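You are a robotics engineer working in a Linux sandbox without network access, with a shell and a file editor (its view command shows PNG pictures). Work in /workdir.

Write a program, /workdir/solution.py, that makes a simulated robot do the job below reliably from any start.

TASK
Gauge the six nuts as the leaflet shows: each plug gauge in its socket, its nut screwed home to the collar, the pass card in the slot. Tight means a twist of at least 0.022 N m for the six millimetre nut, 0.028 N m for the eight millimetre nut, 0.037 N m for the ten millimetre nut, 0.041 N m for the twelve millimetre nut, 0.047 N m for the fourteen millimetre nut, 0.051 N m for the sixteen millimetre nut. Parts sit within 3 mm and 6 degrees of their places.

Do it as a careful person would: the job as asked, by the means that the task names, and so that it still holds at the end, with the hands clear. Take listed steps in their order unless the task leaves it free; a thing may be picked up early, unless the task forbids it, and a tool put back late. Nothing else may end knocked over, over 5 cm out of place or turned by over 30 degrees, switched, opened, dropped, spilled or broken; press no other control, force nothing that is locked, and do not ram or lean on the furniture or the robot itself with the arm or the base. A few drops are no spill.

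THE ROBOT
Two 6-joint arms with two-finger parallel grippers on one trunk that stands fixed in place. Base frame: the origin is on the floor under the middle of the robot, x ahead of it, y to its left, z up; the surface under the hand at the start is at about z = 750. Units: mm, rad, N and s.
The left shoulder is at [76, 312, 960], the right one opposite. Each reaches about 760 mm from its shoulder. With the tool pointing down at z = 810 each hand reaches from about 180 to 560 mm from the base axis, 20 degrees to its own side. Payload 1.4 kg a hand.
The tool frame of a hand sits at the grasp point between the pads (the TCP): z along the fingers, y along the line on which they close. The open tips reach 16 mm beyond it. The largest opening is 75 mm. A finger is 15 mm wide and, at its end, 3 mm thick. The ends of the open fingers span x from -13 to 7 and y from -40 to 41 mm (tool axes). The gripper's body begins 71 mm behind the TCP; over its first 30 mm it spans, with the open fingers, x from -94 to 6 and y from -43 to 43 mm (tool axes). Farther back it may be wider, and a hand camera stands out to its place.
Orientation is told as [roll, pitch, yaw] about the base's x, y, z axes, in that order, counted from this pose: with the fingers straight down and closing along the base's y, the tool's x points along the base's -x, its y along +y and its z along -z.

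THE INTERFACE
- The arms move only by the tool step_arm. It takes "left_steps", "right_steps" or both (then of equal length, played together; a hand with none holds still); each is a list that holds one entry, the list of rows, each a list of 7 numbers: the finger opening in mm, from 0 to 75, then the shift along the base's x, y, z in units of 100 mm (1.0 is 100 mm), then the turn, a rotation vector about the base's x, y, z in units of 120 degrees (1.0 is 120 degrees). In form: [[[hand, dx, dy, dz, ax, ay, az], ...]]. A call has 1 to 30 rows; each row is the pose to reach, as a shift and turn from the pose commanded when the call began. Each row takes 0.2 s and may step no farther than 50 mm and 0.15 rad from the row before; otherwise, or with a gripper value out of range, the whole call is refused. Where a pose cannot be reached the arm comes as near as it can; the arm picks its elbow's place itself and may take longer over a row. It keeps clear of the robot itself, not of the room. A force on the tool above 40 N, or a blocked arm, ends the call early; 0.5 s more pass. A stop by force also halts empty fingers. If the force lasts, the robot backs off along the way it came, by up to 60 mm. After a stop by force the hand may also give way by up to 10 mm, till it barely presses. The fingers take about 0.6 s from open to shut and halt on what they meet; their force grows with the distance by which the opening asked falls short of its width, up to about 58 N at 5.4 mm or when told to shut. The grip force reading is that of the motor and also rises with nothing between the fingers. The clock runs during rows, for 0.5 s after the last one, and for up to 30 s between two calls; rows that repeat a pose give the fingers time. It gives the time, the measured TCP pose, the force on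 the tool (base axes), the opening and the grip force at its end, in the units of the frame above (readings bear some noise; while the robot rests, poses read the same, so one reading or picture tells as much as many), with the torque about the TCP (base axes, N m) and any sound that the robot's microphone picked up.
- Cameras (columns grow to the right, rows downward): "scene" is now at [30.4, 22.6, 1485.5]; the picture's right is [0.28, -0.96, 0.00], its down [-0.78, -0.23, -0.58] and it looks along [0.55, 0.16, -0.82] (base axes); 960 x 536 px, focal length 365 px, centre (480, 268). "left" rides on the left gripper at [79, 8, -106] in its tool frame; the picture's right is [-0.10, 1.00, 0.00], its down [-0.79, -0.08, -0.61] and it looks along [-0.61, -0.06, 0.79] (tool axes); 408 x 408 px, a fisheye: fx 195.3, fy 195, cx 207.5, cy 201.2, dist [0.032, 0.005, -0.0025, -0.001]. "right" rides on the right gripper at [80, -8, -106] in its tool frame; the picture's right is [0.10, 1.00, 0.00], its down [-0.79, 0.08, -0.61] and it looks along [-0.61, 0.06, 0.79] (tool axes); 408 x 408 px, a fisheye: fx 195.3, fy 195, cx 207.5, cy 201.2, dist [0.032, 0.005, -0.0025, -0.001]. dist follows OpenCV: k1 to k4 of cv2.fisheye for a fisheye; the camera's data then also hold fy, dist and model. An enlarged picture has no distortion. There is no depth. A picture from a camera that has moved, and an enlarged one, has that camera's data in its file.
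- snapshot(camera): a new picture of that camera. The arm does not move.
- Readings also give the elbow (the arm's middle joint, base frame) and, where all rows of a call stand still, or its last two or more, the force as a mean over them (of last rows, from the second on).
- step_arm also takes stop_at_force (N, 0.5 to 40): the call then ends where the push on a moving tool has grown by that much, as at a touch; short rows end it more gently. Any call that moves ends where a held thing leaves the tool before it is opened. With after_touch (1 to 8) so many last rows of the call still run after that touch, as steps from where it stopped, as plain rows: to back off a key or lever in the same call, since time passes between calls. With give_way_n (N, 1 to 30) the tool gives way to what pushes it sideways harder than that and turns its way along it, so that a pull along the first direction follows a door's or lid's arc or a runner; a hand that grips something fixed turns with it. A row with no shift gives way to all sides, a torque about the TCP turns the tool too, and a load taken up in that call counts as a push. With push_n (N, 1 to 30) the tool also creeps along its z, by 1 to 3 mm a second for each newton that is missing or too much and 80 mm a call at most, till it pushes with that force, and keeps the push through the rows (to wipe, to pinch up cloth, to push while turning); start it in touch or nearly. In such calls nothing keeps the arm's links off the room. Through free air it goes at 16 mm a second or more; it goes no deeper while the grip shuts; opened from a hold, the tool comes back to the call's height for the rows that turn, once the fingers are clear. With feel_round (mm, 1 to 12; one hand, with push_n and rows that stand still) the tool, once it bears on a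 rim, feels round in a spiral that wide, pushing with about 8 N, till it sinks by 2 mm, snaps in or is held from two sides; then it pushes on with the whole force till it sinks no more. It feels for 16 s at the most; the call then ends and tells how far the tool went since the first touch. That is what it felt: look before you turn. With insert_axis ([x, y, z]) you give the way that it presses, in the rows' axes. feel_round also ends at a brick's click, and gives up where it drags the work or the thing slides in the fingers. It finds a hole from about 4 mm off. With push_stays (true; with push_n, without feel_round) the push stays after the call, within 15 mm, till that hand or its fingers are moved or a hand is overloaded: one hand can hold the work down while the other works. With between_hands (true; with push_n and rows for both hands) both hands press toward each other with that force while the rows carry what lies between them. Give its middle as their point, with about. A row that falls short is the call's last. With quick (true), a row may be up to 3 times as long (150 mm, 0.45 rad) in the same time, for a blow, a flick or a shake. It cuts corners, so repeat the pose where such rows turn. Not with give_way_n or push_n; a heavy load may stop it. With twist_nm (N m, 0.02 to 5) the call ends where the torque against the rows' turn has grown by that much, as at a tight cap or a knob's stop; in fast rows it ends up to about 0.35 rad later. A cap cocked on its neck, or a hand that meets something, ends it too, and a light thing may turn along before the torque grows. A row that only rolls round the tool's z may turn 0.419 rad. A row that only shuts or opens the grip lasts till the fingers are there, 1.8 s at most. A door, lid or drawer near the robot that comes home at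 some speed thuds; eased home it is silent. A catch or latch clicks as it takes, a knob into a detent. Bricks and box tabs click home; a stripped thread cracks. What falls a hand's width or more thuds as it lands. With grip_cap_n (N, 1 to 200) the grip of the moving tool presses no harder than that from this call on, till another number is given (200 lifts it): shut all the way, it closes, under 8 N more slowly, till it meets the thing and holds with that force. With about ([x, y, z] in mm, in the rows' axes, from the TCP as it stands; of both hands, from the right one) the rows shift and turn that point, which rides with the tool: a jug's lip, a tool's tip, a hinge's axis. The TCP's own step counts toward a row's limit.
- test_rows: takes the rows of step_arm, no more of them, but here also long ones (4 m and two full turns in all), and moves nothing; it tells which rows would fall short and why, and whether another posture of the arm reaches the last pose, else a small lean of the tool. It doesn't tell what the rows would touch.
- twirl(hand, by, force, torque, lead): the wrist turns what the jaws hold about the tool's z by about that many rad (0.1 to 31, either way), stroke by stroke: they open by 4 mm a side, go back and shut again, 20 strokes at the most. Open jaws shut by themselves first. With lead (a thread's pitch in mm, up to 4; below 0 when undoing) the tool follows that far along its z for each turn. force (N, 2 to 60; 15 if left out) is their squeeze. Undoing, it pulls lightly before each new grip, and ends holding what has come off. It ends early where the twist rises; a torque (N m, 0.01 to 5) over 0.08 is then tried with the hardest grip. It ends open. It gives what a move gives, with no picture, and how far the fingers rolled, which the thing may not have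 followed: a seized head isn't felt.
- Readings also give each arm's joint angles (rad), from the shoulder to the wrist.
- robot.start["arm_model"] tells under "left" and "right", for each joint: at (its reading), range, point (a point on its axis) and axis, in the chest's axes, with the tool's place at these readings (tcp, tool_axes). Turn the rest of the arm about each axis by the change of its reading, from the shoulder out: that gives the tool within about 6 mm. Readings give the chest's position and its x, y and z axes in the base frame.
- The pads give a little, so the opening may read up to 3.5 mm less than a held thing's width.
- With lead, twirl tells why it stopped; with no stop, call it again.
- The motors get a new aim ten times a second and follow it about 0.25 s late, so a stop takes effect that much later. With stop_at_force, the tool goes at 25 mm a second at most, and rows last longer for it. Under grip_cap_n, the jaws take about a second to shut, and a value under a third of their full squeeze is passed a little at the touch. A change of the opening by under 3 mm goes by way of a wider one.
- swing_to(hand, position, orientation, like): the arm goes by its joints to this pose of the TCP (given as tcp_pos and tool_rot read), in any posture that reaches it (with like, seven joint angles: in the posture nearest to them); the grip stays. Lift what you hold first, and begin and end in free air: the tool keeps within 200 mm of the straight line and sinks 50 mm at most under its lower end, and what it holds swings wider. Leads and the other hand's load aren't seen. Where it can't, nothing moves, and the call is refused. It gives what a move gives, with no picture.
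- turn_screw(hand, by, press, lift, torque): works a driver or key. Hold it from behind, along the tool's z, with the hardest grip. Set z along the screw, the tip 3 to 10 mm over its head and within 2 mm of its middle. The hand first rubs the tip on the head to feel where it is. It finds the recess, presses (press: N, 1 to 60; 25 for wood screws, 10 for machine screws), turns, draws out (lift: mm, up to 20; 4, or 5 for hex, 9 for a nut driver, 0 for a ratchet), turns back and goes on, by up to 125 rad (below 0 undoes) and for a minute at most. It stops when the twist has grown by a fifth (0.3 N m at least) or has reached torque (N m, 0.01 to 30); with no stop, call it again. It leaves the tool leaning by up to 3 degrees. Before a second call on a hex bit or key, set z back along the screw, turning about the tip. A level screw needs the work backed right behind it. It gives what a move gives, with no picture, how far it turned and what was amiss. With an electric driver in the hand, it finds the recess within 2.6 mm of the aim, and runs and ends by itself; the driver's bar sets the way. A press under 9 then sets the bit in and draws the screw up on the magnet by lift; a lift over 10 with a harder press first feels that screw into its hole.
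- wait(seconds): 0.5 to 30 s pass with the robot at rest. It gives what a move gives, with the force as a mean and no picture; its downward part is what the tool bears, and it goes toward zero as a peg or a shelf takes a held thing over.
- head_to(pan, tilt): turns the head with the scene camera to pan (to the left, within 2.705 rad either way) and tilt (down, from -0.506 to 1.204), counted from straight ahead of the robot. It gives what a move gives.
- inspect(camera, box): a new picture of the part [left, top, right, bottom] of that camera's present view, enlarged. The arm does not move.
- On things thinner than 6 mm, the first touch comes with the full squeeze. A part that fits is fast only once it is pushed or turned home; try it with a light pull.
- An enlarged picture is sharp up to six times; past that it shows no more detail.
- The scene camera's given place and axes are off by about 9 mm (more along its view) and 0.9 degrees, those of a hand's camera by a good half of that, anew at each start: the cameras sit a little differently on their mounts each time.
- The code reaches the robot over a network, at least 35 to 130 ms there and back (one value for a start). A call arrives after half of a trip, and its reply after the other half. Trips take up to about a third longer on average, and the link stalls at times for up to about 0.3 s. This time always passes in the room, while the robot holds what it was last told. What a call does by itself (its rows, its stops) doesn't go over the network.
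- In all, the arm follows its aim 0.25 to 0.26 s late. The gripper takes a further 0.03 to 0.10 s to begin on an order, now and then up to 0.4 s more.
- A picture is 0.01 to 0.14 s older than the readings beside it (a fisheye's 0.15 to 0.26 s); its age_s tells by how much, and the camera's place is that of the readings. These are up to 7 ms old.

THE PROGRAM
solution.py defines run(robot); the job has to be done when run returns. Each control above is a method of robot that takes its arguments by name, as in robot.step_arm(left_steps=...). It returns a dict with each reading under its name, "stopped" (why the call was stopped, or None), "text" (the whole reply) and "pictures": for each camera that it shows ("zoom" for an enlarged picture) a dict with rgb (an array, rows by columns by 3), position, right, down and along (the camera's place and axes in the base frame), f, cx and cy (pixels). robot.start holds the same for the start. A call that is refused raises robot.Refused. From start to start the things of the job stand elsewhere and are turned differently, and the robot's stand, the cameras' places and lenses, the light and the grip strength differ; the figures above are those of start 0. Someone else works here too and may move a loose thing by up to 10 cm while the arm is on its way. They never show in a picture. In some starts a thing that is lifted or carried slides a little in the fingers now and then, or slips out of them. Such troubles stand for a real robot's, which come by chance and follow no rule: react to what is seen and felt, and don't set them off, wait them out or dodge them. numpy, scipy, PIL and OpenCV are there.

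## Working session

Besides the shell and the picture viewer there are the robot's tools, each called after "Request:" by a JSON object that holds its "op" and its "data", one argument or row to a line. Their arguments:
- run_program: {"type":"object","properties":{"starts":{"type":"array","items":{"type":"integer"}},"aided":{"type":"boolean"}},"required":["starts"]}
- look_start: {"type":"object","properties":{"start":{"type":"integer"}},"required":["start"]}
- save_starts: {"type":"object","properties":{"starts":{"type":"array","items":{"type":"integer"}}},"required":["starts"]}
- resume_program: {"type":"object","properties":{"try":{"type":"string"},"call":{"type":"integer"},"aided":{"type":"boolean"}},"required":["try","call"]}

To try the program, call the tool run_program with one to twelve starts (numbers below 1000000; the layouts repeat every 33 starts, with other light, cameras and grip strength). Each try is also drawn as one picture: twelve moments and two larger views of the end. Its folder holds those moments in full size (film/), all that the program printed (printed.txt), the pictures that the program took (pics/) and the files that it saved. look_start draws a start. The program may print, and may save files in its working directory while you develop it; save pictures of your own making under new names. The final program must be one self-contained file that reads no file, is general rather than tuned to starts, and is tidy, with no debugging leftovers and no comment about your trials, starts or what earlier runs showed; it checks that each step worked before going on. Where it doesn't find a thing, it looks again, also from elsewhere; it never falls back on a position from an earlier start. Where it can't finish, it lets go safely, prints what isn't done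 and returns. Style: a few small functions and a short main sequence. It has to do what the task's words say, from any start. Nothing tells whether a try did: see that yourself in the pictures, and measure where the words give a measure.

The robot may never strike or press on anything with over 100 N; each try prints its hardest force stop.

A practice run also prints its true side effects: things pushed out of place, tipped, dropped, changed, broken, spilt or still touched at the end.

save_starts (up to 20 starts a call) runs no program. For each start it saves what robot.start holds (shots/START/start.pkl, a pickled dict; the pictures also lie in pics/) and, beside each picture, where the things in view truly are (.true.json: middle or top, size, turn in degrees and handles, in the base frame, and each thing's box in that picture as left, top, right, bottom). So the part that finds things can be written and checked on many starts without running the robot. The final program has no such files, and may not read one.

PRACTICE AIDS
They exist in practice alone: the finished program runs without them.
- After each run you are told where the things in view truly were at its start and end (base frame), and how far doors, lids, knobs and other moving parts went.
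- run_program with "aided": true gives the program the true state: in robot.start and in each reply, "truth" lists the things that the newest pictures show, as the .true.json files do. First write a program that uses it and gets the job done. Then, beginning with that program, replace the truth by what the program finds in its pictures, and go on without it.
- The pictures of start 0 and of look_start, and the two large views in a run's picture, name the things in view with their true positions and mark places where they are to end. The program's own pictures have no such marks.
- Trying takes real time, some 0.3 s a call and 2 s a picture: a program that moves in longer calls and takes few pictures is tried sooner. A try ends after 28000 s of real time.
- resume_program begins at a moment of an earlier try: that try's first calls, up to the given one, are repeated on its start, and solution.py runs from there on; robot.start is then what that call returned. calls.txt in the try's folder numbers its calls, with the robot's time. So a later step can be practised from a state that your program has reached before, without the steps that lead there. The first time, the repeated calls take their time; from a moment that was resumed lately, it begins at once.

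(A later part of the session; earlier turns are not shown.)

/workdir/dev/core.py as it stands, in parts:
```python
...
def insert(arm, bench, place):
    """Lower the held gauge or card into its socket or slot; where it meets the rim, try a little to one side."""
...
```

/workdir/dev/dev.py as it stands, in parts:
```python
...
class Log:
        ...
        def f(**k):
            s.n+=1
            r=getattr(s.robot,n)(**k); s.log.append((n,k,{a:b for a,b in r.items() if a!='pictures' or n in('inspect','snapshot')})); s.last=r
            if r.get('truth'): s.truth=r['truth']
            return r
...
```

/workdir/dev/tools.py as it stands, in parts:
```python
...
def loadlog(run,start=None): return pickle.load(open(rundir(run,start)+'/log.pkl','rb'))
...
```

```bash
cd /workdir/dev; cat p7_work.py p8_nuts.py p9_main.py
```

```text
# ---------------------------------------------------------------- seeing from the hand

IN_HAND = (.5, .7, 1, .004, .012, .002)
SLID = (2, .7, 8, .004, .02, .002)
IN_SOCKET = (.3, .3, .5, .012, .012, .04)
EDGE_ON = (0, 3, 3, .015, .01, .015)


def refit(views, part, others, spread, wider=None):
    """Fit the part to the views; also seek it within the wider spread. Returns how well it fits."""
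    before = part.pose
    align(views, {part: spread}, others, reaches=(5, 3, 2))
    quality, found = agreement(views, part, others)[0], part.pose
    if wider and quality < .93:
        part.pose = before
        part.pose = search(views[-1], [part], others, before @ up(part.pivot), wider) @ before
        align(views, {part: np.minimum(wider, np.multiply(spread, 3))}, others, reaches=(5, 3, 2))
        rival = agreement(views, part, others)[0]
        if rival > quality + .06:
            return rival
    part.pose = found
    return quality


def locate(views, bench, base, others, tool):
    """Where the views of the base put the tool, which is believed to be near this pose, and how well they fit."""
    anchors, trials = [thing for thing in bench.group(base) if thing.pose is not None], []
    for doubt in (0, 1, 1, 1.7, 1.7):
        views[0].pose = tool @ views[0].on_hand
        if doubt:
            move = search(views[0], anchors, others, tool, doubt * np.repeat((6, .025), 3), (5 + doubt, 4, 3, 2))
            views[0].pose = inv(move) @ views[0].pose
        align(views[:1], dict.fromkeys(anchors), others, (6, 6, 6, .04, .04, .04), (10, 6, 4))
        views[1].pose = views[0].pose @ inv(views[0].on_hand) @ views[1].on_hand
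        align(views, dict.fromkeys(anchors), others, (3, 3, 3, .02, .02, .02), (5, 3, 2))
        trials.append((agreement(views, base, others)[0], views[0].pose @ inv(views[0].on_hand)))
        quality, seen = max(trials, key=lambda trial: trial[0])
        if quality > .9 or quality > .75 and sum(apart(seen, other) < 1.5 for _, other in trials) > 1:
            break
    return seen, quality


def sight(arm, bench, base, point):
    """Correct the arm by two pictures of the base around the point, check its load, and return the pictures."""
    arm.rest()
    views, others = [arm.view(point - (0, 0, 45), 105), arm.view(point, 60)], bench.things + arm.fingers
    if base and agreement(views, base, others)[1] > 25:
        seen, quality = locate(views, bench, base, others, arm.tool)
        if quality < .6 or not arm.learn(seen, np.inf if base is bench.fixture else 6):
            raise Trouble(f"the {base.name} is not where it was")
    for view in views:
        view.pose = arm.tool @ view.on_hand
    if arm.held:
        if refit(views, arm.held, others, IN_HAND, SLID) < .5:
            raise Trouble(f"the {arm.held.name} is not in the hand")
        arm.in_hand = inv(arm.tool) @ arm.held.pose
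    return views


# ---------------------------------------------------------------- moving things

def resting(arm):
    return hand_pose((190, 480 * arm.side, 1000), 0, 0)


def gateway(arm):
    return hand_pose((300, 300 * arm.side, 1000), 0, .3)


def travel(arm, goal, opening=None):
    """Pass over everything to a place above the goal."""
    arm.go(gateway(arm) if arm.parked else aloft(arm, arm.tool), aloft(arm, goal), opening=opening)
    arm.parked = False
    arm.check_load()


def park(*arms):
    for arm in arms:
        if not arm.parked:
            arm.go(aloft(arm, arm.tool), gateway(arm), resting(arm))
            arm.parked = True


def rise(arm, height):
    """Go straight up, in steps that are steered."""
    start = arm.tool
    for step in np.minimum(np.arange(9, height + 45, 9), height):
        arm.go(up(step) @ start)
        arm.steer(up(step) @ start, .6)
        if arm.tool[2, 3] - start[2, 3] > height - 2:
            break


def lower(arm, goal, clear, press=12):
    """Go straight down to the goal, steering while more than `clear` above it, or till the arm's spring
    is pressed in by `press` mm. Returns how far above the goal the tool has stopped."""
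    aim = height = arm.tool[2, 3] - goal[2, 3]
    while height > .5 and height - aim < press:
        if height > clear:
            arm.steer(up(height) @ goal)
        step = 2 if abs(height - clear) < 6 else 4
        arm.follow([up(aim - step * share) @ goal for share in (.5, 1)])
        aim, height = aim - step, arm.tool[2, 3] - goal[2, 3]
    return height


def choose_grip(arms, bench, part, heights, targets, sweep=(0,), mate=None):
    """The best grip with which the arm keeps clear of the robot itself. The other arm is put away."""
    if part.pose is None:
        raise Trouble(f"the {part.name} was not found")
    for arm, grip, source, target in grip_options(arms, bench, part, heights, targets, sweep, mate):
        park(*(other for other in arms if other is not arm))
        tools = [pose((-8, 0, -4)) @ place @ grip for place in [source] + [target @ spin(angle) for angle in sweep]]
        if arm.can_follow([gateway(arm), *(at for tool in tools for at in (aloft(arm, tool), tool))]):
            part.pose = source
            return arm, grip, target
    raise Trouble(f"there is no room to move the {part.name}")


def approach(arm, bench, part, grip, opening):
    """Bring the open fingers round the part, looking at it twice on the way."""
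    base = bench.base_of(part)
    travel(arm, part.pose @ grip, opening)
    for height in (None, 40):
        if height:
            arm.settle(up(height) @ part.pose @ grip, 2)
        views = sight(arm, bench, base, apply(part.pose, (0, 0, .6 * part.length)))
        if refit(views, part, bench.things + arm.fingers, bench.play(part)) < .5:
            raise Trouble(f"the {part.name} is not where it was")
    arm.go(up(12) @ part.pose @ grip)
    arm.steer(up(12) @ part.pose @ grip)
    arm.settle(part.pose @ grip, 1.2)


def close_on(arm, part, force):
    arm.grip(0, force)
    if abs(arm.gap - part.width) > 1.5:
        raise Trouble(f"the {part.name} was not gripped squarely")


def pick(arm, bench, part):
    close_on(arm, part, 60 if part in bench.in_holder else 25)
    bench.take(part)
    part.origin = part.pose
    arm.hold(part)
    rise(arm, 35)
    arm.check_load()


def release(arm):
    """Let the spring of the arm relax, then open the hand."""
    part, arm.held = arm.held, None
    part.pivot = 0
    arm.follow([arm.tool] * 2)
    arm.grip(open_width(part))


def hand_over(giver, taker, bench):
    """Pass the card on in the air between the arms."""
    card, meeting = giver.held, pose((350, 0, CRUISE), (0, 0, -giver.side * np.pi / 2))
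    travel(giver, meeting @ inv(giver.in_hand))
    giver.settle(meeting @ inv(giver.in_hand), 2)
    sight(giver, bench, None, apply(card.pose, (0, 0, 35)))
    card.pose, taker.parked = card.pose @ spin(np.pi), False
    taker.go(gateway(taker), card.pose @ TAKING @ up(-80), opening=22)
    for back in (45, 25):
        taker.settle(card.pose @ TAKING @ up(-back), 2)
        views = sight(taker, bench, None, apply(card.pose, (0, 0, 35)))
        if refit(views, card, giver.fingers + taker.fingers, EDGE_ON, EDGE_ON) < .5:
            raise Trouble("the card is not seen by the other hand")
    taker.settle(card.pose @ TAKING, 1.2)
    close_on(taker, card, 60)
    release(giver)
    taker.hold(card)
    giver.go(giver.tool @ up(-70), gateway(giver), resting(giver))
    giver.parked = True


def insert(arm, bench, place):
    """Lower the held gauge or card into its socket or slot; where it meets the rim, try a little to one side."""
    part, depth = arm.held, FIXTURE_TOP - SOCKET_FLOOR
    point = apply(place, (0, 0, depth + 35))
    travel(arm, place @ inv(arm.in_hand))
    sight(arm, bench, bench.fixture, apply(part.pose, (0, 0, 15)))
    for aside in ((0, 0, 0), (2, 0, 0), (-2, 0, 0), (0, 1.5, 0), (0, -1.5, 0), (4, 0, 0), (-4, 0, 0)):
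        arm.settle(up(depth + 14) @ place @ inv(arm.in_hand), 2)
        sight(arm, bench, bench.fixture, point)
        goal = place @ pose(aside) @ inv(arm.in_hand)
        arm.settle(up(depth + 8) @ goal, 1.2)
        if lower(arm, goal, depth + 1) < depth / 2:
            break
        rise(arm, depth + 14 + (place - part.pose)[2, 3])
    else:
        raise Trouble(f"the {part.name} does not go in")
    release(arm)
    part.pose = place
    rise(arm, 30)
    views = sight(arm, bench, bench.fixture, point)
    quality = refit(views, part, bench.things + arm.fingers, IN_SOCKET)
    if quality < .5 or norm(as_vector(inv(place) @ part.pose) * (1, 1, 1, 30, 30, 10)) > 3:
        part.pose = None
        raise Trouble(f"the {part.name} is not seated")
    bench.fitted.append(part)


def put_back(arm, bench):
    """Stand the held part where it was taken from."""
    part = arm.held
    travel(arm, part.origin @ inv(arm.in_hand))
    arm.settle(up(35) @ part.origin @ inv(arm.in_hand), 2)
    try:
        sight(arm, bench, bench.holder if part in bench.holes else bench.tray, part.pose[:3, 3])
    finally:
        lower(arm, part.origin @ inv(arm.in_hand), HOLDER_TOP - HOLE_FLOOR + 1, 8)
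        release(arm)


def withdraw(arm):
    """Get clear after a mishap, keeping a part that is still in the hand."""
    if arm.held and not arm.loaded():
        arm.held.pose, arm.held.pivot, arm.held = None, 0, None
    if not arm.parked:
        arm.follow([arm.tool] * 2)
        if not arm.held:
            arm.grip(min(arm.gap + 10, 75))
        rise(arm, np.clip(CRUISE - arm.tool[2, 3], 0, 40))
        park(arm)


# ---------------------------------------------------------------- screwing the nuts on

SWEEP = 30 * DEG
FINGER_TIGHT = 12  # N of grip; the jaws ride up the flats at more than twice the twist that is asked for


def on_stud(gauge, height, heading):
    return pose(apply(gauge.pose, (0, 0, height)), (0, 0, heading))


def look_at_stud(arm, bench, gauge):
    return sight(arm, bench, bench.fixture, apply(gauge.pose, (0, 0, gauge.length)))


def is_caught(arm, bench, gauge):
    """Pull lightly: a nut that is in the thread takes the gauge along."""
    standing, start = gauge.pose, arm.tool
    rise(arm, 6)
    views = look_at_stud(arm, bench, gauge)
    fits = []
    for lift in (0, arm.tool[2, 3] - start[2, 3]):
        gauge.pose = up(lift) @ standing
        fits.append(refit(views, gauge, bench.things + arm.fingers, (.5, .5, 1, .015, .015, .06)))
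    gauge.pose = standing
    if fits[1] > fits[0]:
        lower(arm, start, np.inf, 8)
    return fits[1] > fits[0]


def start_thread(arm, bench, gauge, heading):
    """Set the held nut on the stud, and turn it under a light push till the thread has caught."""
    nut = arm.held

    def hand(height, turn):
        return on_stud(gauge, gauge.length + height, heading + turn) @ inv(arm.in_hand)

    travel(arm, hand(0, SWEEP))
    sight(arm, bench, bench.fixture, nut.pose[:3, 3])
    for _ in range(5):
        arm.settle(hand(12, SWEEP), 2)
        refit(look_at_stud(arm, bench, gauge), gauge, bench.things + arm.fingers, IN_SOCKET)
        arm.settle(hand(5, SWEEP), 1)
        lower(arm, hand(-3, SWEEP), 3.5, 11)
        pressed = (arm.goal - hand(0, SWEEP))[2, 3]
        arm.follow([hand(pressed, turn) for turn in np.linspace(SWEEP, -SWEEP, 9)])
        if is_caught(arm, bench, gauge):
            release(arm)
            bench.fitted.append(nut)
            thread_left(arm, bench, gauge, nut)
            return rise(arm, 25)
        arm.go(hand(12, -SWEEP))
    raise Trouble(f"the {nut.name} does not catch the thread")


def thread_left(arm, bench, gauge, nut):
    """How far the nut is from the collar."""
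    views, others = look_at_stud(arm, bench, gauge), bench.things + arm.fingers
    height = apply(inv(gauge.pose), nut.pose[:3, 3])[2]
    refit(views, gauge, others, IN_SOCKET)
    nut.pose = gauge.pose @ up(height) @ spin(heading_of(nut.pose) - heading_of(gauge.pose))
    if refit(views, nut, others, ON_STUD, (.2, .2, 3, 0, 0, .3)) < .5:
        raise Trouble(f"the {nut.name} is not on its gauge")
    return apply(inv(gauge.pose), nut.pose[:3, 3])[2] - COLLAR_TOP


def stroke(arm, nut, arc, careful):
    """Swing the open hand back and turn the nut on by a sixth. Returns whether it forced the jaws apart."""
    arm.follow(between(arm.goal, arc[0]) + arc, open_width(nut, True))
    arm.steer(arc[-1], .5)
    if not careful:
        arm.follow(arc[-1:] * 2 + arc[::-1], 0, grip_cap_n=FINGER_TIGHT)
        return False
    arm.grip(0, FINGER_TIGHT)
    narrowest = arm.gap
    for first in range(len(arc) - 2, 0, -2):
        arm.follow([arc[first], arc[first - 1]])
        if arm.gap - narrowest > .05 * nut.width:
            return True
        narrowest = min(narrowest, arm.gap)
    return False


def flats_from(heading, nut, lowest):
    """The turn from that heading, not below the lowest, at which the jaws are square to the nut's flats."""
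    return (heading_of(nut.pose) - heading - lowest) % (2 * SWEEP) + lowest


def screw_home(arm, bench, nut, grip, heading):
    """Run the nut down to the collar, slowly at the last, till it has twice refused to turn there."""
    gauge, advance, refusals = bench.gauges[nut.size], PITCH[nut.size] / 6, 0
    approach(arm, bench, nut, spin(heading - SWEEP - heading_of(nut.pose)) @ grip, open_width(nut, True))
    left = thread_left(arm, bench, gauge, nut)
    for _ in range(14):
        quick = 0 if refusals else int(np.clip((left - .5) / advance, 0, 12))
        for start in [min(flats_from(heading, nut, -.3), SWEEP)] + [SWEEP] * ((quick or 6) - 1):
            arc = [on_stud(gauge, COLLAR_TOP + max(left, 0), heading + turn) @ grip for turn in np.linspace(-SWEEP, start, 9)]
            tight = stroke(arm, nut, arc, not quick)
            if tight:
                break
            left -= advance
        arm.grip(open_width(nut, True))
        nut.pose = on_stud(gauge, COLLAR_TOP + max(left, 0), heading_of(arm.tool @ inv(grip)))
        left = thread_left(arm, bench, gauge, nut)
        refusals = refusals + 1 if tight and left < .8 else 0
        if refusals == 2:
            return
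    raise Trouble(f"the {nut.name} did not come tight at the collar")


def centre_gauge(arm, bench, nut, grip, heading):
    """Tightening has turned the gauge through the play of its socket: ease it back, together with its nut."""
    gauge = bench.gauges[nut.size]
    for allowed in (2.5, 2.5, 3.5, 5):
        off = wrap(heading_of(bench.fixture.pose) - heading_of(gauge.pose), 2 * SWEEP)
        if abs(off) < allowed * DEG:
            return
        square = heading + flats_from(heading, nut, -SWEEP - off / 2)
        arm.settle(on_stud(gauge, COLLAR_TOP, square) @ grip, 1.2)
        arm.grip(0, FINGER_TIGHT / 2)
        arm.go(on_stud(gauge, COLLAR_TOP, square + off) @ grip)
        arm.grip(open_width(nut, True))
        gauge.pose, nut.pose = gauge.pose @ spin(off / 2), nut.pose @ spin(off / 2)
        thread_left(arm, bench, gauge, nut)
    raise Trouble(f"the {gauge.name} does not stand square in its socket")
# ---------------------------------------------------------------- the job

GAUGE_ORDER, NUT_ORDER = (16, 14, 12, 10, 8, 6), (12, 14, 16, 6, 8, 10)


def set_up(arms, bench):
    """Clear the head's view, find the things, and let each arm find itself over the fixture."""
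    for arm in arms:
        arm.go(resting(arm), opening=50)
        arm.calibrate()
    bench.robot.head_to(pan=-.12, tilt=1.0)
    bench.survey()
    middle = apply(bench.fixture.pose, (0, 0, FIXTURE_TOP))
    for arm in arms:
        toward = middle - (60, 300 * arm.side, middle[2])
        travel(arm, hand_pose(middle - 90 * unit(toward), np.arctan2(toward[1], toward[0]), .35))
        sight(arm, bench, bench.fixture, middle + (0, 0, 30))
        park(arm)


def fetch(arms, bench, part, heights, targets, **room):
    """Have the part in a hand. Returns the arm and the best of the targets."""
    for arm in arms:
        if arm.held is part:
            things = bench.obstacles(part, room.get("mate"))
            return arm, ease(arm, part, inv(arm.in_hand), targets, things, room.get("sweep", (0,)))[1]
    arm, grip, target = choose_grip(arms, bench, part, heights, targets, **room)
    approach(arm, bench, part, grip, open_width(part))
    pick(arm, bench, part)
    return arm, target


def seat_gauge(arms, bench, gauge):
    if gauge not in bench.fitted:
        arm, target = fetch(arms, bench, gauge, (46, 52), ways_round(bench.socket(gauge), 6))
        insert(arm, bench, target)


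def seat_card(arms, bench, card):
    """Where neither arm reaches both the holder and the slot, the left passes the card to the right."""
    (left, right), targets = arms, ways_round(bench.socket(card), 2)
    if card in bench.in_holder and not grip_options(arms, bench, card, (50,), targets):
        park(right)
        approach(left, bench, card, GIVING, open_width(card))
        pick(left, bench, card)
    if left.held and ease(left, card, inv(left.in_hand), targets, bench.obstacles(card))[0] < -3:
        hand_over(left, right, bench)
    if card not in bench.fitted:
        arm, target = fetch(arms, bench, card, (50,), targets)
        insert(arm, bench, target)


def screw_on(arms, bench, nut):
    gauge = bench.gauges[nut.size]
    height, targets = max(.6 * nut.length, 15), ways_round(gauge.pose @ up(COLLAR_TOP), 24)
    room = dict(sweep=(-SWEEP, 0, SWEEP), mate=gauge)
    if nut not in bench.fitted:
        arm, target = fetch(arms, bench, nut, (height, height + 3, height + 6), targets, **room)
        start_thread(arm, bench, gauge, heading_of(target))
    arm, grip, target = choose_grip(arms, bench, nut, (height,), targets, **room)
    screw_home(arm, bench, nut, grip, heading_of(target))
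    centre_gauge(arm, bench, nut, grip, heading_of(target))
    rise(arm, 25)


def persist(arms, bench, step, part):
    """Do the step; after a mishap get clear, look at the bench again and take the step up anew."""
    for attempt in range(5):
        try:
            if attempt:
                for arm in reversed(arms):
                    withdraw(arm)
                bench.review()
            return step(arms, bench, part)
        except (Trouble, bench.robot.Refused) as trouble:
            print("Mishap:", trouble)
    raise Trouble(f"the {part.name} could not be fitted")


def stand_down(arms, bench):
    """End with empty hands, clear of everything."""
    for arm in reversed(arms):
        for move in (withdraw, lambda arm: arm.held and put_back(arm, bench), withdraw):
            try:
                move(arm)
            except (Trouble, bench.robot.Refused) as trouble:
                print("Mishap:", trouble)


def run(robot):
    bench, arms = Bench(robot), [Arm(robot, "left"), Arm(robot, "right")]
    steps = [(seat_gauge, bench.gauges[size]) for size in GAUGE_ORDER]
    steps += [(screw_on, bench.nuts[size]) for size in NUT_ORDER] + [(seat_card, bench.card)]
    try:
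        set_up(arms, bench)
        while steps:
            persist(arms, bench, *steps[0])
            steps.pop(0)
    except (Trouble, robot.Refused) as trouble:
        print("Stopped:", trouble)
    stand_down(arms, bench)
    print("Not done: " + ", ".join(part.name for _, part in steps) if steps else "All six nuts are gauged.")
```

```bash
cd /workdir/dev; cat build.sh pack.py t_mc.py; echo ------; cat /tmp/w/mc3.py; echo ------; cat /tmp/w/op.py; echo -----; cat /tmp/w/rank2.py; echo ----; cat hooks.py
```

```text
#!/bin/bash
cd /workdir/dev; cat p[0-9]*_*.py > core.py
"""Packs core and the logging hooks into one self-contained development solution."""
import sys
out=['import sys, types','SOURCES = {}']
for m in ('core','mont','tools','dev','hooks'):
    s=open(f'/workdir/dev/{m}.py').read().replace("sys.path.insert(0,'/workdir/dev')","pass")
    out.append(f'SOURCES[{m!r}] = {s!r}')
out.append('''for name, source in SOURCES.items():
    module = sys.modules[name] = types.ModuleType(name)
    exec(compile(source, name, "exec"), module.__dict__)
import core, hooks
hooks.PICS[0] = False
run = hooks.session(core.run)
''')
open('/workdir/solution.py','w').write('\n'.join(out))
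from dev import *
class RB: pass
def world(it,R):
    U=R.uniform
    b,arms=restore(RB(),20,'passc',(165,166,167,168,170,173,175,176)[it%8]); F=b.fixture
    c=np.array([R.choice([438,488,538]),R.choice([-140,-90,-40,10]),750.]); new=pose(c,(0,0,-np.pi/2)); mv=new@inv(F.pose); F.pose=new
    for p in b.fitted: p.pose=mv@p.pose
    b.put(b.holder,pose(c+(U(-110,20),U(170,280),0),(0,0,(-90+U(-32,32))*DEG)))
    b.tray.pose=pose(c+(U(-115,5),U(-285,-225),0),(0,0,(90+U(-35,35))*DEG))
    return b,arms,c
if __name__=='__main__':
  R=np.random.default_rng(1)
  for it in range(200):
    b,A,c=world(it,R); card=b.card; T=ways_round(b.socket(card),2)
    o=grip_options(A,b,card,(50,),T)
    if o: continue
    print(it,'F',c[:2],'card',card.pose[:2,3].round(),round(heading_of(card.pose)/DEG))
    things=b.obstacles(card)
    for arm in A:
        for k in (0,1):
            leans=np.arange(-60,100,8)
            for tag,pl in (('take',ways_round(card.pose,2)[k]),('put ',T[k])):
                m=[ease(arm,card,grip_on(50,l*DEG),[pl],things)[0] for l in leans]
                if max(m)>-3: print('   ',arm.name[0],k,tag,' '.join('%3.0f'%max(x,-9) if x>-9 else '  .' for x in m))
------
import sys; sys.path.insert(0,'/workdir/dev')
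from t_mc import *
R=np.random.default_rng(int(sys.argv[1])); n=0
HG=lambda h,l: pose((-13,0,0))@grip_on(h,l*DEG)
for it in range(300):
    b,A,c=world(it,R); card=b.card; T=ways_round(b.socket(card),2); things=b.obstacles(card)
    o=grip_options(A,b,card,(50,),T)
    if o: continue
    ls=(37,41,45,49,53,57,61,65)
    print(it,c[:2],card.pose[:2,3].round(),round(heading_of(card.pose)/DEG),np.array([ease(A[0],card,HG(41,l),[card.pose],things)[0] for l in ls]).round(),np.array([ease(A[1],card,HG(53,l),T[1:],things)[0] for l in ls]).round(),flush=True)
------
import sys; sys.path.insert(0,'/workdir/dev')
from dev import *
class RB: pass
b,A=restore(RB(),25,'M12ga',47); part=b.gauges[12]; things=b.obstacles(part); T=ways_round(b.socket(part),6)
for arm in A[:1]:
  for h in (46,52,58):
    for lean in range(12,70,4):
        g=grip_on(h,lean*DEG)
        f=lambda P:' '.join('%4.0f/%3.0f(%.2f)'%(heading_of(p)/DEG,clearance(arm,p@g,open_width(part),things),arm.joints_for(p@g)[2]) for p in P if reach_margin(arm,p@g)>-.1)
        print(arm.name,h,lean,f(ways_round(part.pose,6)),'|',f(T))
-----
import sys; sys.path.insert(0,'/workdir/dev')
from dev import *
S=pickle.load(open('/tmp/w/scenes.pkl','rb'))
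def lp(view, name, W, K, step=4):
    (width, length), colour, height = LOOKS[name]
    image, grid = top_view(view, height, step)
    half = 36
    offsets = np.stack(np.meshgrid(*[np.arange(-half, half + 1.) * step] * 2, indexing="ij"), -1)
    green = image[..., 1] - np.maximum(image[..., 0], image[..., 2] * .9)
    bench = cv2.GaussianBlur(np.float32(green > .08 * image[..., 1]), (0, 0), 1)
    tint = unit(image + 1) - unit(np.float32(colour))
    alike = np.exp(-(tint ** 2).sum(2) / .03) * np.minimum(image.mean(2) / np.mean(colour) * 1.6, 1) * (1 - bench)
    slopes = np.stack(np.gradient(image, axis=(0, 1)), -1)
    def mean(values, where): return cv2.filter2D(np.float32(values), -1, np.float32(where / where.sum()))
    scores = []
    for angle in np.arange(0, 180, 5) * DEG:
        axes = spin(angle)[:2, :2]
        beyond = np.abs(offsets @ axes) - (width / 2, length / 2)
        outside = beyond.max(2)
        across = norm(slopes @ np.float32(axes), axis=2)
        sharp = cv2.dilate(across ** 2 / ((across ** 2).sum(2, keepdims=True) + K ** 2), np.ones((3, 3)))
        outline = sum(mean(sharp[..., k], (np.abs(beyond[..., k]) < 2.1) & (beyond[..., 1 - k] < 0)) for k in (0, 1))
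        scores.append(mean(alike, outside < 0) - .7 * mean(alike, (outside > 0) & (outside < 20)) + W*outline)
    score, angles, places = np.max(scores, 0), np.argmax(scores, 0) * 5 * DEG, []
    score[grid[...,0]<220]=-1
    for _ in range(8):
        best = np.unravel_index(score.argmax(), score.shape)
        places.append((pose((*grid[best], TABLE), (0, 0, angles[best])),score[best]))
        score[norm(grid - grid[best], axis=2) < 60] = -1
    return places
W,K=float(sys.argv[1]),float(sys.argv[2])
for name in LOOKS:
    o=[];M=[]
    for st,(pic,P) in S.items():
        r=lp(View(pic),name,W,K); pl=[p for p,_ in r]; d=[norm((p-P[name])[:2,3]) for p in pl]; k=int(np.argmin(d))
        M.append((r[k][1]-r[3][1],d[k],abs(wrap(heading_of(pl[k])-heading_of(P[name]),np.pi))/DEG))
        if k>0 or d[k]>22 or abs(wrap(heading_of(pl[k])-heading_of(P[name]),np.pi))>8*DEG: o.append((st,k,round(d[k]),round(wrap(heading_of(pl[k])-heading_of(P[name]),np.pi)/DEG)))
    print(W,K,name,np.min(M,0)[0].round(2),np.max(M,0)[1:],o,flush=True)
----
"""Development logging: wraps functions of core."""
from dev import *
import traceback, functools
DBG=open('dbg.txt','w'); RB=[None]; PICS=[True]
def say(*a):
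    print(RB[0].n,*a,file=DBG,flush=True)
def f1(v): return '['+' '.join('%.1f'%x for x in v)+']'
def miss(a,goal):
    v=as_vector(a.tool@inv(goal)); return f1(np.r_[(a.tool-goal)[:3,3],v[3:]/DEG])
def tname(part):
    n=part.name
    if 'gauge' in n: return NAMES[int(n[1:].split()[0])]+' plug'
    if 'nut' in n: return WORDS[int(n[1:].split()[0])]+' milli'
    return 'pass card' if 'card' in n else n
def tru(part):
    for t in getattr(RB[0],'truth',[]):
        if t['name'].startswith(tname(part)) or (' ' not in part.name or 'card' in part.name) and tname(part) in t['name']: return f"true {t['centre']} yaw {t['yaw']} tilt {t.get('tilt')}"
    return ''
def hook(owner,name):
    def deco(f):
        orig=getattr(owner,name)
        @functools.wraps(orig)
        def g(*a,**k): return f(orig,*a,**k)
        setattr(owner,name,g)
    return deco
@hook(core,'sight')
def _(o,arm,bench,base,point,*a,**k):
    before=arm.tool; ih=arm.in_hand
    try: V=o(arm,bench,base,point,*a,**k)
    except Trouble as e: say('  sight FAILED',e); raise
    others=bench.things+arm.fingers
    say('  sight',arm.name[0],base and base.name,f1(vec(inv(before)@arm.tool)),base and 'q%.2f n%d'%agreement(V,base,others))
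    if PICS[0]:
        for i,v in enumerate(V): show(RB[0],v,[t for t in bench.things if t.pose is not None]+arm.fingers,others,'ab'[i])
    return V
@hook(core,'refit')
def _(o,views,part,*a,**k):
    before=part.pose; q=o(views,part,*a,**k)
    say('    refit',part.name,'q%.2f'%q,f1(vec(up(-part.pivot)@inv(before)@part.pose@up(part.pivot))),'at',f1(apply(part.pose,(0,0,part.length/2))),tru(part)); return q
@hook(core.Arm,'settle')
def _(o,arm,goal,within,*a,**k):
    n=RB[0].n; r=o(arm,goal,within,*a,**k); say('  settle',RB[0].n-n,miss(arm,goal),'trim',f1(arm.trim*1e3)); return r
@hook(core.Arm,'grip')
def _(o,arm,*a,**k):
    b=arm.tool; o(arm,*a,**k); say('  grip',a,'gap',arm.gap,miss(arm,b))
@hook(core.Arm,'take')
def _(o,arm,reply):
    o(arm,reply)
    L=[l for l in reply['text'].split('\n') if not l.startswith(('t:','left_','right_','chest','head','left joints','right joints'))] if reply is not RB[0].start else []
    if L or reply.get('stopped'): say('  TEXT',reply.get('stopped'),L)
@hook(core,'rise')
def _(o,arm,h,*a,**k):
    g=up(h)@arm.tool; o(arm,h,*a,**k); say('  rise',round(h),miss(arm,g),'gap',arm.gap)
@hook(core,'lower')
def _(o,arm,goal,*a,**k):
    n=RB[0].n; r=o(arm,goal,*a,**k); say('  lower',RB[0].n-n,miss(arm,goal),'lag',f1((arm.aim-arm.read)[:3,3])); return r
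@hook(core,'choose_grip')
def _(o,arms,bench,part,*a,**k):
    n=RB[0].n; r=o(arms,bench,part,*a,**k); g=r[1]
    say('PLAN',part.name,r[0].name,'lean %.0f'%(np.arctan2(g[0,2],-g[2,2])/DEG),'h %.0f'%apply(g,GRIP)[2],'calls',RB[0].n-n,'t',r[0].reply['t']); return r
@hook(core,'persist')
def _(o,arms,bench,step,part):
    w=bench.wide; checkpoint(RB[0],part.name.replace(' ','')[:5],(bench,arms)); return o(arms,bench,step,part)
def session(main):
    def run(robot):
        rb=RB[0]=Log(robot); t0=time.time()
        try: main(rb)
        except Exception as e: say(traceback.format_exc()); print('EXC',rb.n,repr(e))
        finally: rb.save(); print('calls',rb.n,'real',round(time.time()-t0))
    return run
class Replay:
    """Feeds the logged replies of a run again."""
    Refused=Exception
    def __init__(s,run,start,first=0): s.log=loadlog(run,start); s.start=s.log[0][2]; s.n=0; s.first=first
    def __getattr__(s,n):
        def f(**k):
            s.n+=1; name,_,r=s.log[s.n-s.first]
            assert name==n,(s.n,name,n)
            if r.get('truth'): s.truth=r['truth']
            return r
        if n=='truth': return []
        return f
@hook(core,'stroke')
def _(o,arm,nut,arc,careful):
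    gaps=[]; f=arm.follow
    def g(*a,**k): f(*a,**k); gaps.append((arm.gap,miss(arm,a[0][-1]),arm.reply[arm.name+'_torque'][2]))
    arm.follow=g
    try: r=o(arm,nut,arc,careful)
    finally: del arm.follow
    say('  stroke',int(careful),'start',gaps[0][1],'end',gaps[-1][1],[x[0] for x in gaps[1:]],[x[2] for x in gaps[1:]],r); return r
for name in ('thread_left','is_caught'):
    @hook(core,name)
    def _(o,*a,name=name,**k):
        r=o(*a,**k); say(' ',name.upper(),round(float(r),2)); return r
def slot(tag):
    k=0
    while True:
        try: os.mkdir(f'/tmp/slot_{tag}_{k}'); return k
        except FileExistsError: k+=1
@hook(core,'withdraw')
def _(o,arm):
    if arm.name=='right':
        say('WITHDRAW',[(t['name'][:9],t['centre'],t['yaw'],t.get('tilt')) for t in getattr(RB[0],'truth',[])])
    o(arm)
def _print(*a): print(RB[0].n,*a); say(*a)
core.print=_print
@hook(core.Bench,'review')
def _(o,b):
    o(b)
    for t in b.things: say('   review',t.name,None if t.pose is None else f1(apply(t.pose,(0,0,t.length/2))),tru(t))
```

```bash
cd /workdir; cat /tmp/w/lg.py; cat dev/dev.py dev/tools.py; ls runs | tail -40; grep -n -E "PLAN|Mishap|TEXT" runs/025_start47/dbg.txt | head -40
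```

```text
import sys; sys.path.insert(0,'/workdir/dev')
from dev import *
run,st,side,lo,hi=int(sys.argv[1]),int(sys.argv[2]),sys.argv[3],int(sys.argv[4]),int(sys.argv[5])
L=loadlog(run,st)
for i in range(lo,min(hi,len(L))):
    n,k,r=L[i]
    if n in('step_arm','wait'):
        rows=k.get(side+'_steps',[[[0]*7]])[0]
        print(i,n[:4],len(rows),(np.array(rows[-1][1:4])*100).round(1),r[side+'_tcp_pos'],r[side+'_tool_rot'],'F',r[side+'_wrist_force'],'q',r[side+'_joint angles'],'STOP' if r['stopped'] else '')
import sys,os,copy; sys.path.insert(0,'/workdir/dev')
from tools import *
class Log:
    def __init__(s,robot): s.robot=robot; s.log=[('start',{},robot.start)]; s.start=robot.start; s.Refused=robot.Refused; s.n=0; s.truth=[]
    def __getattr__(s,n):
        def f(**k):
            s.n+=1
            r=getattr(s.robot,n)(**k); s.log.append((n,k,{a:b for a,b in r.items() if a!='pictures' or n in('inspect','snapshot')})); s.last=r
            if r.get('truth'): s.truth=r['truth']
            return r
        return f
    def save(s): pickle.dump(s.log,open('log.pkl','wb'))
class P(pickle.Pickler):
    def persistent_id(s,o): return "robot" if type(o).__name__ in ("Log","Replay") else None
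def checkpoint(rb,name,state):
    P(open(f'ck_{name}.pkl','wb')).dump((rb.n,state)); open('ck.txt','a').write(f'{name} {rb.n}; ')
def restore(rb,run,name,start=None):
    u=pickle.Unpickler(open(rundir(run,start)+f'/ck_{name}.pkl','rb')); u.persistent_load=lambda k:rb
    rb.n,state=u.load(); return state
def show(rb,view,bodies,others,tag=''):
    im=draw(view,bodies,others,1.5,True); cv2.putText(im,f'{rb.n} {tag}',(2,14),0,.5,(0,255,255),1); cv2.imwrite(f'v{rb.n:04d}{tag}.jpg',im)
def truth(rb,word):
    for t in rb.truth:
        if word in t['name']: return t
def fix(rb,b,arm,anchors,point,wide=False,loose={},half=45):
    point=np.array(point,float); others=b.things+arm.fingers; before=arm.tool; was={k:k.pose for k in loose}
    V=[arm.view(point-(0,0,45),105)]
    if not wide: V.append(arm.view(point,half))
    if wide: V[0].pose=inv(search(V[0],anchors,others,V[0].pose,[8,8,8,.05,.05,.05]))@V[0].pose
    align(V,dict.fromkeys(anchors),others,(6,6,6,.04,.04,.04))
    arm.learn(V[0].pose@inv(V[0].on_hand))
    was={k:k.pose for k in loose}
    if loose: align(V[-1:],loose,others)
    print(rb.n,'fix',vec(inv(before)@arm.tool),[round(float(agreement(V,a,others)[0]),2) for a in [anchors[0],*loose]],*[vec(inv(was[k])@k.pose) for k in loose])
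    if arm.held in loose: arm.in_hand=inv(arm.tool)@arm.held.pose
    for i,v in enumerate(V): show(rb,v,anchors+list(loose)+arm.fingers,others,'ab'[i])
    return V
def rep(rb,arm,tag,goal):
    L=[l for l in arm.reply['text'].split('\n') if not l.startswith(('t:','left_','right_','chest','head','left joints','right joints'))]
    print(rb.n,tag,'miss',vec(pose(-goal[:3,3])@arm.tool@inv(goal)@pose(goal[:3,3])),'F',arm.force,'Mz',arm.reply[arm.name+'_torque'][2],'gap',arm.gap,arm.reply['stopped'] or '',L or '')
def facing(a,T,off=0):
    rad=np.arctan2(T[1,3]-300*a.side,T[0,3]-60)+off
    return T@spin(np.round(wrap(rad-heading_of(T))/(60*DEG))*60*DEG)
import pickle, glob, time, cv2, numpy as np
import core
from core import *
from mont import mont
np.set_printoptions(precision=2, suppress=True, linewidth=200)
def rundir(run,start=None):
    return glob.glob(f'/workdir/runs/{run:03d}_start{start if start is not None else "*"}')[0]
def loadlog(run,start=None): return pickle.load(open(rundir(run,start)+'/log.pkl','rb'))
def pictures(log):
    out=[];last=None
    for i,(n,k,r) in enumerate(log):
        if 't' in r: last=r
        if n=='inspect': out.append(dict(i=i,cam=k['camera'],pic=r['pictures']['zoom'],state=last,truth=r.get('truth')))
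    return out
def draw(view,bodies,others=(),scale=2,flip=False):
    im=cv2.resize(view.image[...,::-1].clip(0,255).astype(np.uint8),None,fx=scale,fy=scale,interpolation=cv2.INTER_CUBIC)
    for b in bodies:
        if b.pose is None: continue
        local,found,n,w=match_edges(view,b,others,3)
        px=view.pixels(apply(b.pose,local)); ok=(norm(px-found,axis=1)<1.2)&(w>0)
        for p,o in zip((px+.5)*scale-.5,ok):
            cv2.circle(im,(int(round(p[0]*16)),int(round(p[1]*16))),12,(0,255,0) if o else (255,0,255),-1,cv2.LINE_AA,4)
    return im[::-1,::-1].copy() if flip else im
def vec(T):
    v=as_vector(T); v[3:]/=DEG; return v
NAMES=dict(zip(SIZES,('white','yellow','red','green','blue','purple')))
WORDS=dict(zip(SIZES,('six','eight','ten','twelve','fourteen','sixteen')))
020_start168
020_start170
020_start173
020_start175
020_start176
021_start198
021_start207
021_start209
022_start231
022_start232
022_start233
022_start236
022_start238
022_start239
023_start232
023_start233
023_start238
023_start264
024_start12
024_start13
024_start14
024_start15
024_start16
024_start17
024_start18
024_start19
024_start20
024_start21
024_start22
025_start45
025_start46
025_start47
025_start48
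025_start49
025_start50
025_start51
025_start52
025_start53
025_start54
025_start55
3:26 PLAN M16 gauge left lean 40 h 46 calls 1 t 35.7
23:80 PLAN M14 gauge left lean 32 h 52 calls 1 t 108.3
43:131 PLAN M12 gauge left lean 24 h 52 calls 1 t 163.4
57:173   TEXT stopped in row 2 (left hand): the force on the tool passed its limit at 40 N (the readings are from after the stop); the commanded pose is now the measured one ['stops so far: 1, the hardest at 40 N', 'stopped in row 2 (left hand): the force on the tool passed its limit at 40 N (the readings are from after the stop); the commanded pose is now the measured one']
58:173 Mishap: the left arm fell short (stopped in row 2 (left hand): the force on the tool passed its limit at 40 N (the readings are from after the stop); the commanded pose is now the measured one)
60:174   TEXT None ['stops so far: 1, the hardest at 40 N']
61:175   TEXT None ['stops so far: 1, the hardest at 40 N']
62:176   TEXT stopped in row 2 (left hand): the force on the tool passed its limit at 40 N (the readings are from after the stop); the commanded pose is now the measured one ['stops so far: 2, the hardest at 40 N', 'stopped in row 2 (left hand): the force on the tool passed its limit at 40 N (the readings are from after the stop); the commanded pose is now the measured one']
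63:176 Mishap: the left arm fell short (stopped in row 2 (left hand): the force on the tool passed its limit at 40 N (the readings are from after the stop); the commanded pose is now the measured one)
65:177   TEXT None ['stops so far: 2, the hardest at 40 N']
66:178   TEXT None ['stops so far: 2, the hardest at 40 N']
67:179   TEXT stopped in row 2 (left hand): the force on the tool passed its limit at 40 N (the readings are from after the stop); the commanded pose is now the measured one ['stops so far: 3, the hardest at 40 N', 'stopped in row 2 (left hand): the force on the tool passed its limit at 40 N (the readings are from after the stop); the commanded pose is now the measured one']
68:179 Mishap: the left arm fell short (stopped in row 2 (left hand): the force on the tool passed its limit at 40 N (the readings are from after the stop); the commanded pose is now the measured one)
70:180   TEXT None ['stops so far: 3, the hardest at 40 N']
71:181   TEXT stopped in row 2 (left hand): the force on the tool passed its limit at 40 N (the readings are from after the stop); the commanded pose is now the measured one ['stops so far: 4, the hardest at 40 N', 'stopped in row 2 (left hand): the force on the tool passed its limit at 40 N (the readings are from after the stop); the commanded pose is now the measured one']
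72:181 Mishap: the left arm fell short (stopped in row 2 (left hand): the force on the tool passed its limit at 40 N (the readings are from after the stop); the commanded pose is now the measured one)
74:182   TEXT None ['stops so far: 4, the hardest at 40 N']
75:183   TEXT stopped in row 2 (left hand): the force on the tool passed its limit at 40 N (the readings are from after the stop); the commanded pose is now the measured one ['stops so far: 5, the hardest at 40 N', 'stopped in row 2 (left hand): the force on the tool passed its limit at 40 N (the readings are from after the stop); the commanded pose is now the measured one']
76:183 Mishap: the left arm fell short (stopped in row 2 (left hand): the force on the tool passed its limit at 40 N (the readings are from after the stop); the commanded pose is now the measured one)
80:184   TEXT None ['stops so far: 5, the hardest at 40 N']
81:185   TEXT None ['stops so far: 5, the hardest at 40 N']
82:186   TEXT stopped in row 2 (left hand): the force on the tool passed its limit at 40 N (the readings are from after the stop); the commanded pose is now the measured one ['stops so far: 6, the hardest at 40 N', 'stopped in row 2 (left hand): the force on the tool passed its limit at 40 N (the readings are from after the stop); the commanded pose is now the measured one']
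83:186 Mishap: the left arm fell short (stopped in row 2 (left hand): the force on the tool passed its limit at 40 N (the readings are from after the stop); the commanded pose is now the measured one)
84:187   TEXT None ['stops so far: 6, the hardest at 40 N']
85:188   TEXT None ['stops so far: 6, the hardest at 40 N']
86:189   TEXT None ['stops so far: 6, the hardest at 40 N']
87:190   TEXT None ['stops so far: 6, the hardest at 40 N']
89:191   TEXT None ['stops so far: 6, the hardest at 40 N']
92:194   TEXT None ['stops so far: 6, the hardest at 40 N']
93:195   TEXT None ['stops so far: 6, the hardest at 40 N']
94:196   TEXT None ['stops so far: 6, the hardest at 40 N']
95:197   TEXT None ['stops so far: 6, the hardest at 40 N']
96:198   TEXT None ['stops so far: 6, the hardest at 40 N']
97:199   TEXT None ['stops so far: 6, the hardest at 40 N']
98:200   TEXT None ['stops so far: 6, the hardest at 40 N']
99:201   TEXT None ['stops so far: 6, the hardest at 40 N']
100:202   TEXT None ['stops so far: 6, the hardest at 40 N']
101:203   TEXT None ['stops so far: 6, the hardest at 40 N']
102:204   TEXT None ['stops so far: 6, the hardest at 40 N']
103:205   TEXT None ['stops so far: 6, the hardest at 40 N']
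```

```bash
cd /workdir; cat > /tmp/w/elb.py <<'E'
import sys; sys.path.insert(0,'/workdir/dev')
from dev import *
import re
for run in (20,25):
  for d in sorted(glob.glob(f'/workdir/runs/{run:03d}_start*')):
    st=int(d.split('start')[1])
    try: ck=[(a.split()[0],int(a.split()[1])) for a in open(d+'/ck.txt').read().split(';') if a.strip()]
    except Exception as e: print(st,'no ck'); continue
    L=loadlog(run,st); out=[]
    for (n,a),(_,b) in zip(ck,ck[1:]+[('',len(L))]):
        e=[];f=[]
        for i in range(a,b):
            r=L[i][2]
            if 'left_joint angles' in r:
                for s in('left','right'):
                    e.append(r[s+'_joint angles'][3]); f.append(norm(r[s+'_wrist_force']))
        out.append('%s %.2f/%2.0f'%(n[:4],min(e),max(f)))
    print(st,st%33,' '.join(out),flush=True)
E
python3 /tmp/w/elb.py
```

```text
136 4 M16g 0.66/12 M14g 0.70/14 M12g 0.81/ 8 M10g 0.72/ 8 M8ga 0.89/10 M6ga 1.19/ 6 M12n 0.96/12 M14n 0.68/13 M16n 0.99/10 M6nu 1.25/ 9 M8nu 1.04/10 M10n 0.81/12 pass 0.75/10
138 6 M16g 0.74/11 M14g 0.66/12 M12g 0.67/13 M10g 0.61/12 M8ga 0.88/ 9 M6ga 0.77/11 M12n 0.88/12 M14n 0.58/13 M16n 0.78/13 M6nu 0.79/11 M8nu 1.04/10 M10n 1.10/ 9 pass 0.76/ 9
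139 7 M16g 0.61/ 8 M14g 0.77/10 M12g 0.65/ 9 M10g 0.65/12 M8ga 0.80/ 8 M6ga 1.10/ 8 M12n 0.66/13 M14n 0.70/13 M16n 0.84/12 M6nu 0.71/12 M8nu 0.86/11 M10n 0.65/13 pass 0.81/ 8
141 9 M16g 0.72/12 M14g 0.62/11 M12g 0.68/11 M10g 0.69/13 M8ga 0.63/10 M6ga 0.70/10 M12n 0.63/12 M14n 0.71/13 M16n 0.59/14 M6nu 1.00/11 M8nu 0.78/12 M10n 0.55/14 pass 0.59/11
165 0 M16g 0.60/10 M14g 0.75/ 7 M12g 0.73/ 8 M10g 0.60/ 5 M8ga 1.03/ 6 M6ga 1.22/ 9 M12n 0.77/12 M14n 0.78/13 M16n 0.72/13 M6nu 0.63/12 M8nu 1.12/10 M10n 0.78/13 pass 0.73/11
166 1 M16g 1.17/ 9 M14g 1.05/ 6 M12g 0.73/12 M10g 1.40/ 5 M8ga 1.44/ 6 M6ga 1.02/ 5 M12n 0.87/11 M14n 1.13/10 M16n 1.22/ 9 M6nu 0.66/13 M8nu 0.94/ 9 M10n 1.59/ 8 pass 1.18/ 6
167 2 M16g 0.62/14 M14g 0.64/15 M12g 0.41/12 M10g 0.60/ 6 M8ga 0.66/13 M6ga 0.79/10 M12n 0.58/13 M14n 0.81/12 M16n 0.96/12 M6nu 0.82/13 M8nu 0.63/14 M10n 0.95/ 9 pass 0.79/13
168 3 M16g 0.66/ 7 M14g 0.74/12 M12g 0.65/12 M10g 0.67/13 M8ga 0.80/10 M6ga 0.95/ 7 M12n 0.60/14 M14n 0.88/ 8 M16n 1.46/ 8 M6nu 1.11/ 9 M8nu 0.89/12 M10n 1.03/ 8 pass 1.07/ 7
170 5 M16g 0.64/15 M14g 0.61/12 M12g 0.65/14 M10g 0.75/13 M8ga 0.60/11 M6ga 0.71/11 M12n 0.64/13 M14n 0.71/14 M16n 0.69/13 M6nu 0.67/12 M8nu 0.68/12 M10n 0.82/11 pass 0.61/10
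173 8 M16g 0.70/14 M14g 0.61/13 M12g 0.72/12 M10g 0.66/11 M8ga 0.72/10 M6ga 0.64/11 M12n 0.63/13 M14n 0.58/14 M16n 0.53/14 M6nu 0.63/14 M8nu 0.61/12 M10n 0.86/11 pass 0.70/12
175 10 M16g 0.66/ 9 M14g 0.74/13 M12g 0.75/10 M10g 0.85/ 8 M8ga 1.06/ 6 M6ga 0.60/10 M12n 0.79/13 M14n 0.72/11 M16n 0.67/12 M6nu 0.92/12 M8nu 1.13/10 M10n 0.76/ 9 pass 0.80/10
176 11 M16g 0.62/14 M14g 0.55/13 M12g 0.73/13 M10g 0.64/12 M8ga 0.66/13 M6ga 0.80/ 9 M12n 0.56/13 M14n 0.85/11 M16n 1.11/10 M6nu 1.13/10 M8nu 1.22/ 8 M10n 1.45/ 8 pass 0.66/ 9
45 12 M16g 0.70/11 M14g 0.73/10 M12g 0.95/ 7 M10g 0.65/ 8 M8ga 0.77/ 8 M6ga 1.34/ 6 M12n 0.70/13 M14n 0.62/12 M16n 0.96/ 9 M6nu 1.06/ 8 M8nu 1.16/ 9 M10n 0.85/13 pass 0.90/ 8
46 13 M16g 0.74/12 M14g 0.63/10 M12g 0.80/12 M10g 0.71/ 9 M8ga 1.06/ 6 M6ga 1.26/ 6 M12n 0.76/11 M14n 0.65/13 M16n 0.67/14 M6nu 0.65/ 9 M8nu 0.62/11 M10n 0.82/12 pass 0.57/11
47 14 M16g 0.66/16 M14g 0.69/14 M12g 0.47/39
48 15 M16g 0.69/ 9 M14g 0.66/12 M12g 0.63/ 9 M10g 0.88/ 8 M8ga 1.10/ 5 M6ga 0.62/13 M12n 0.61/13 M14n 0.59/12 M16n 0.81/13 M6nu 0.77/11 M8nu 1.01/10 M10n 1.25/10 pass 0.83/ 6
49 16 M16g 0.61/14 M14g 0.70/13 M12g 0.57/15 M10g 0.57/14 M8ga 0.64/13 M6ga 0.76/10 M12n 0.68/14 M14n 0.68/15 M16n 0.65/14 M6nu 0.73/14 M8nu 0.86/13 M10n 1.22/10 pass 0.59/10
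50 17 M16g 0.70/15 M14g 0.68/14 M12g 0.60/14 M10g 0.78/10 M8ga 0.77/ 7 M6ga 0.65/13 M12n 0.57/14 M14n 0.68/14 M16n 0.74/13 M6nu 0.70/14 M8nu 0.64/14 M10n 0.86/11 pass 0.23/18
51 18 M16g 0.62/14 M14g 0.77/12 M12g 0.69/14 M10g 0.61/12 M8ga 0.59/11 M6ga 0.93/ 9 M12n 0.74/12 M14n 0.75/13 M16n 0.94/10 M6nu 1.01/11 M8nu 0.75/10 M10n 1.34/ 8 pass 0.87/ 9
52 19 M16g 0.62/11 M14g 0.68/11 M12g 0.97/13 M10g 0.88/10 M8ga 1.18/ 6 M6ga 1.26/ 7 M12n 0.68/12 M14n 0.80/12 M16n 0.76/12 M6nu 0.67/15 M8nu 0.86/ 9 M10n 0.97/13 pass 0.68/13
53 20 M16g 0.73/ 9 M14g 1.03/ 5 M12g 1.27/ 7 M10g 1.17/ 7 M8ga 0.78/ 8 M6ga 1.58/ 5 M12n 0.66/11 M14n 0.76/10 M16n 0.92/13 M6nu 0.73/12 M8nu 1.50/10 M10n 1.25/10 pass 0.95/ 8
54 no ck
55 22 M16g 0.74/12 M14g 0.69/13 M12g 0.77/10 M10g 0.62/ 7 M8ga 0.95/ 8 M6ga 1.23/ 8 M12n 0.86/13 M14n 0.75/14 M16n 0.72/13 M6nu 0.66/11 M8nu 0.80/11 M10n 0.59/13 pass 0.62/ 9
```

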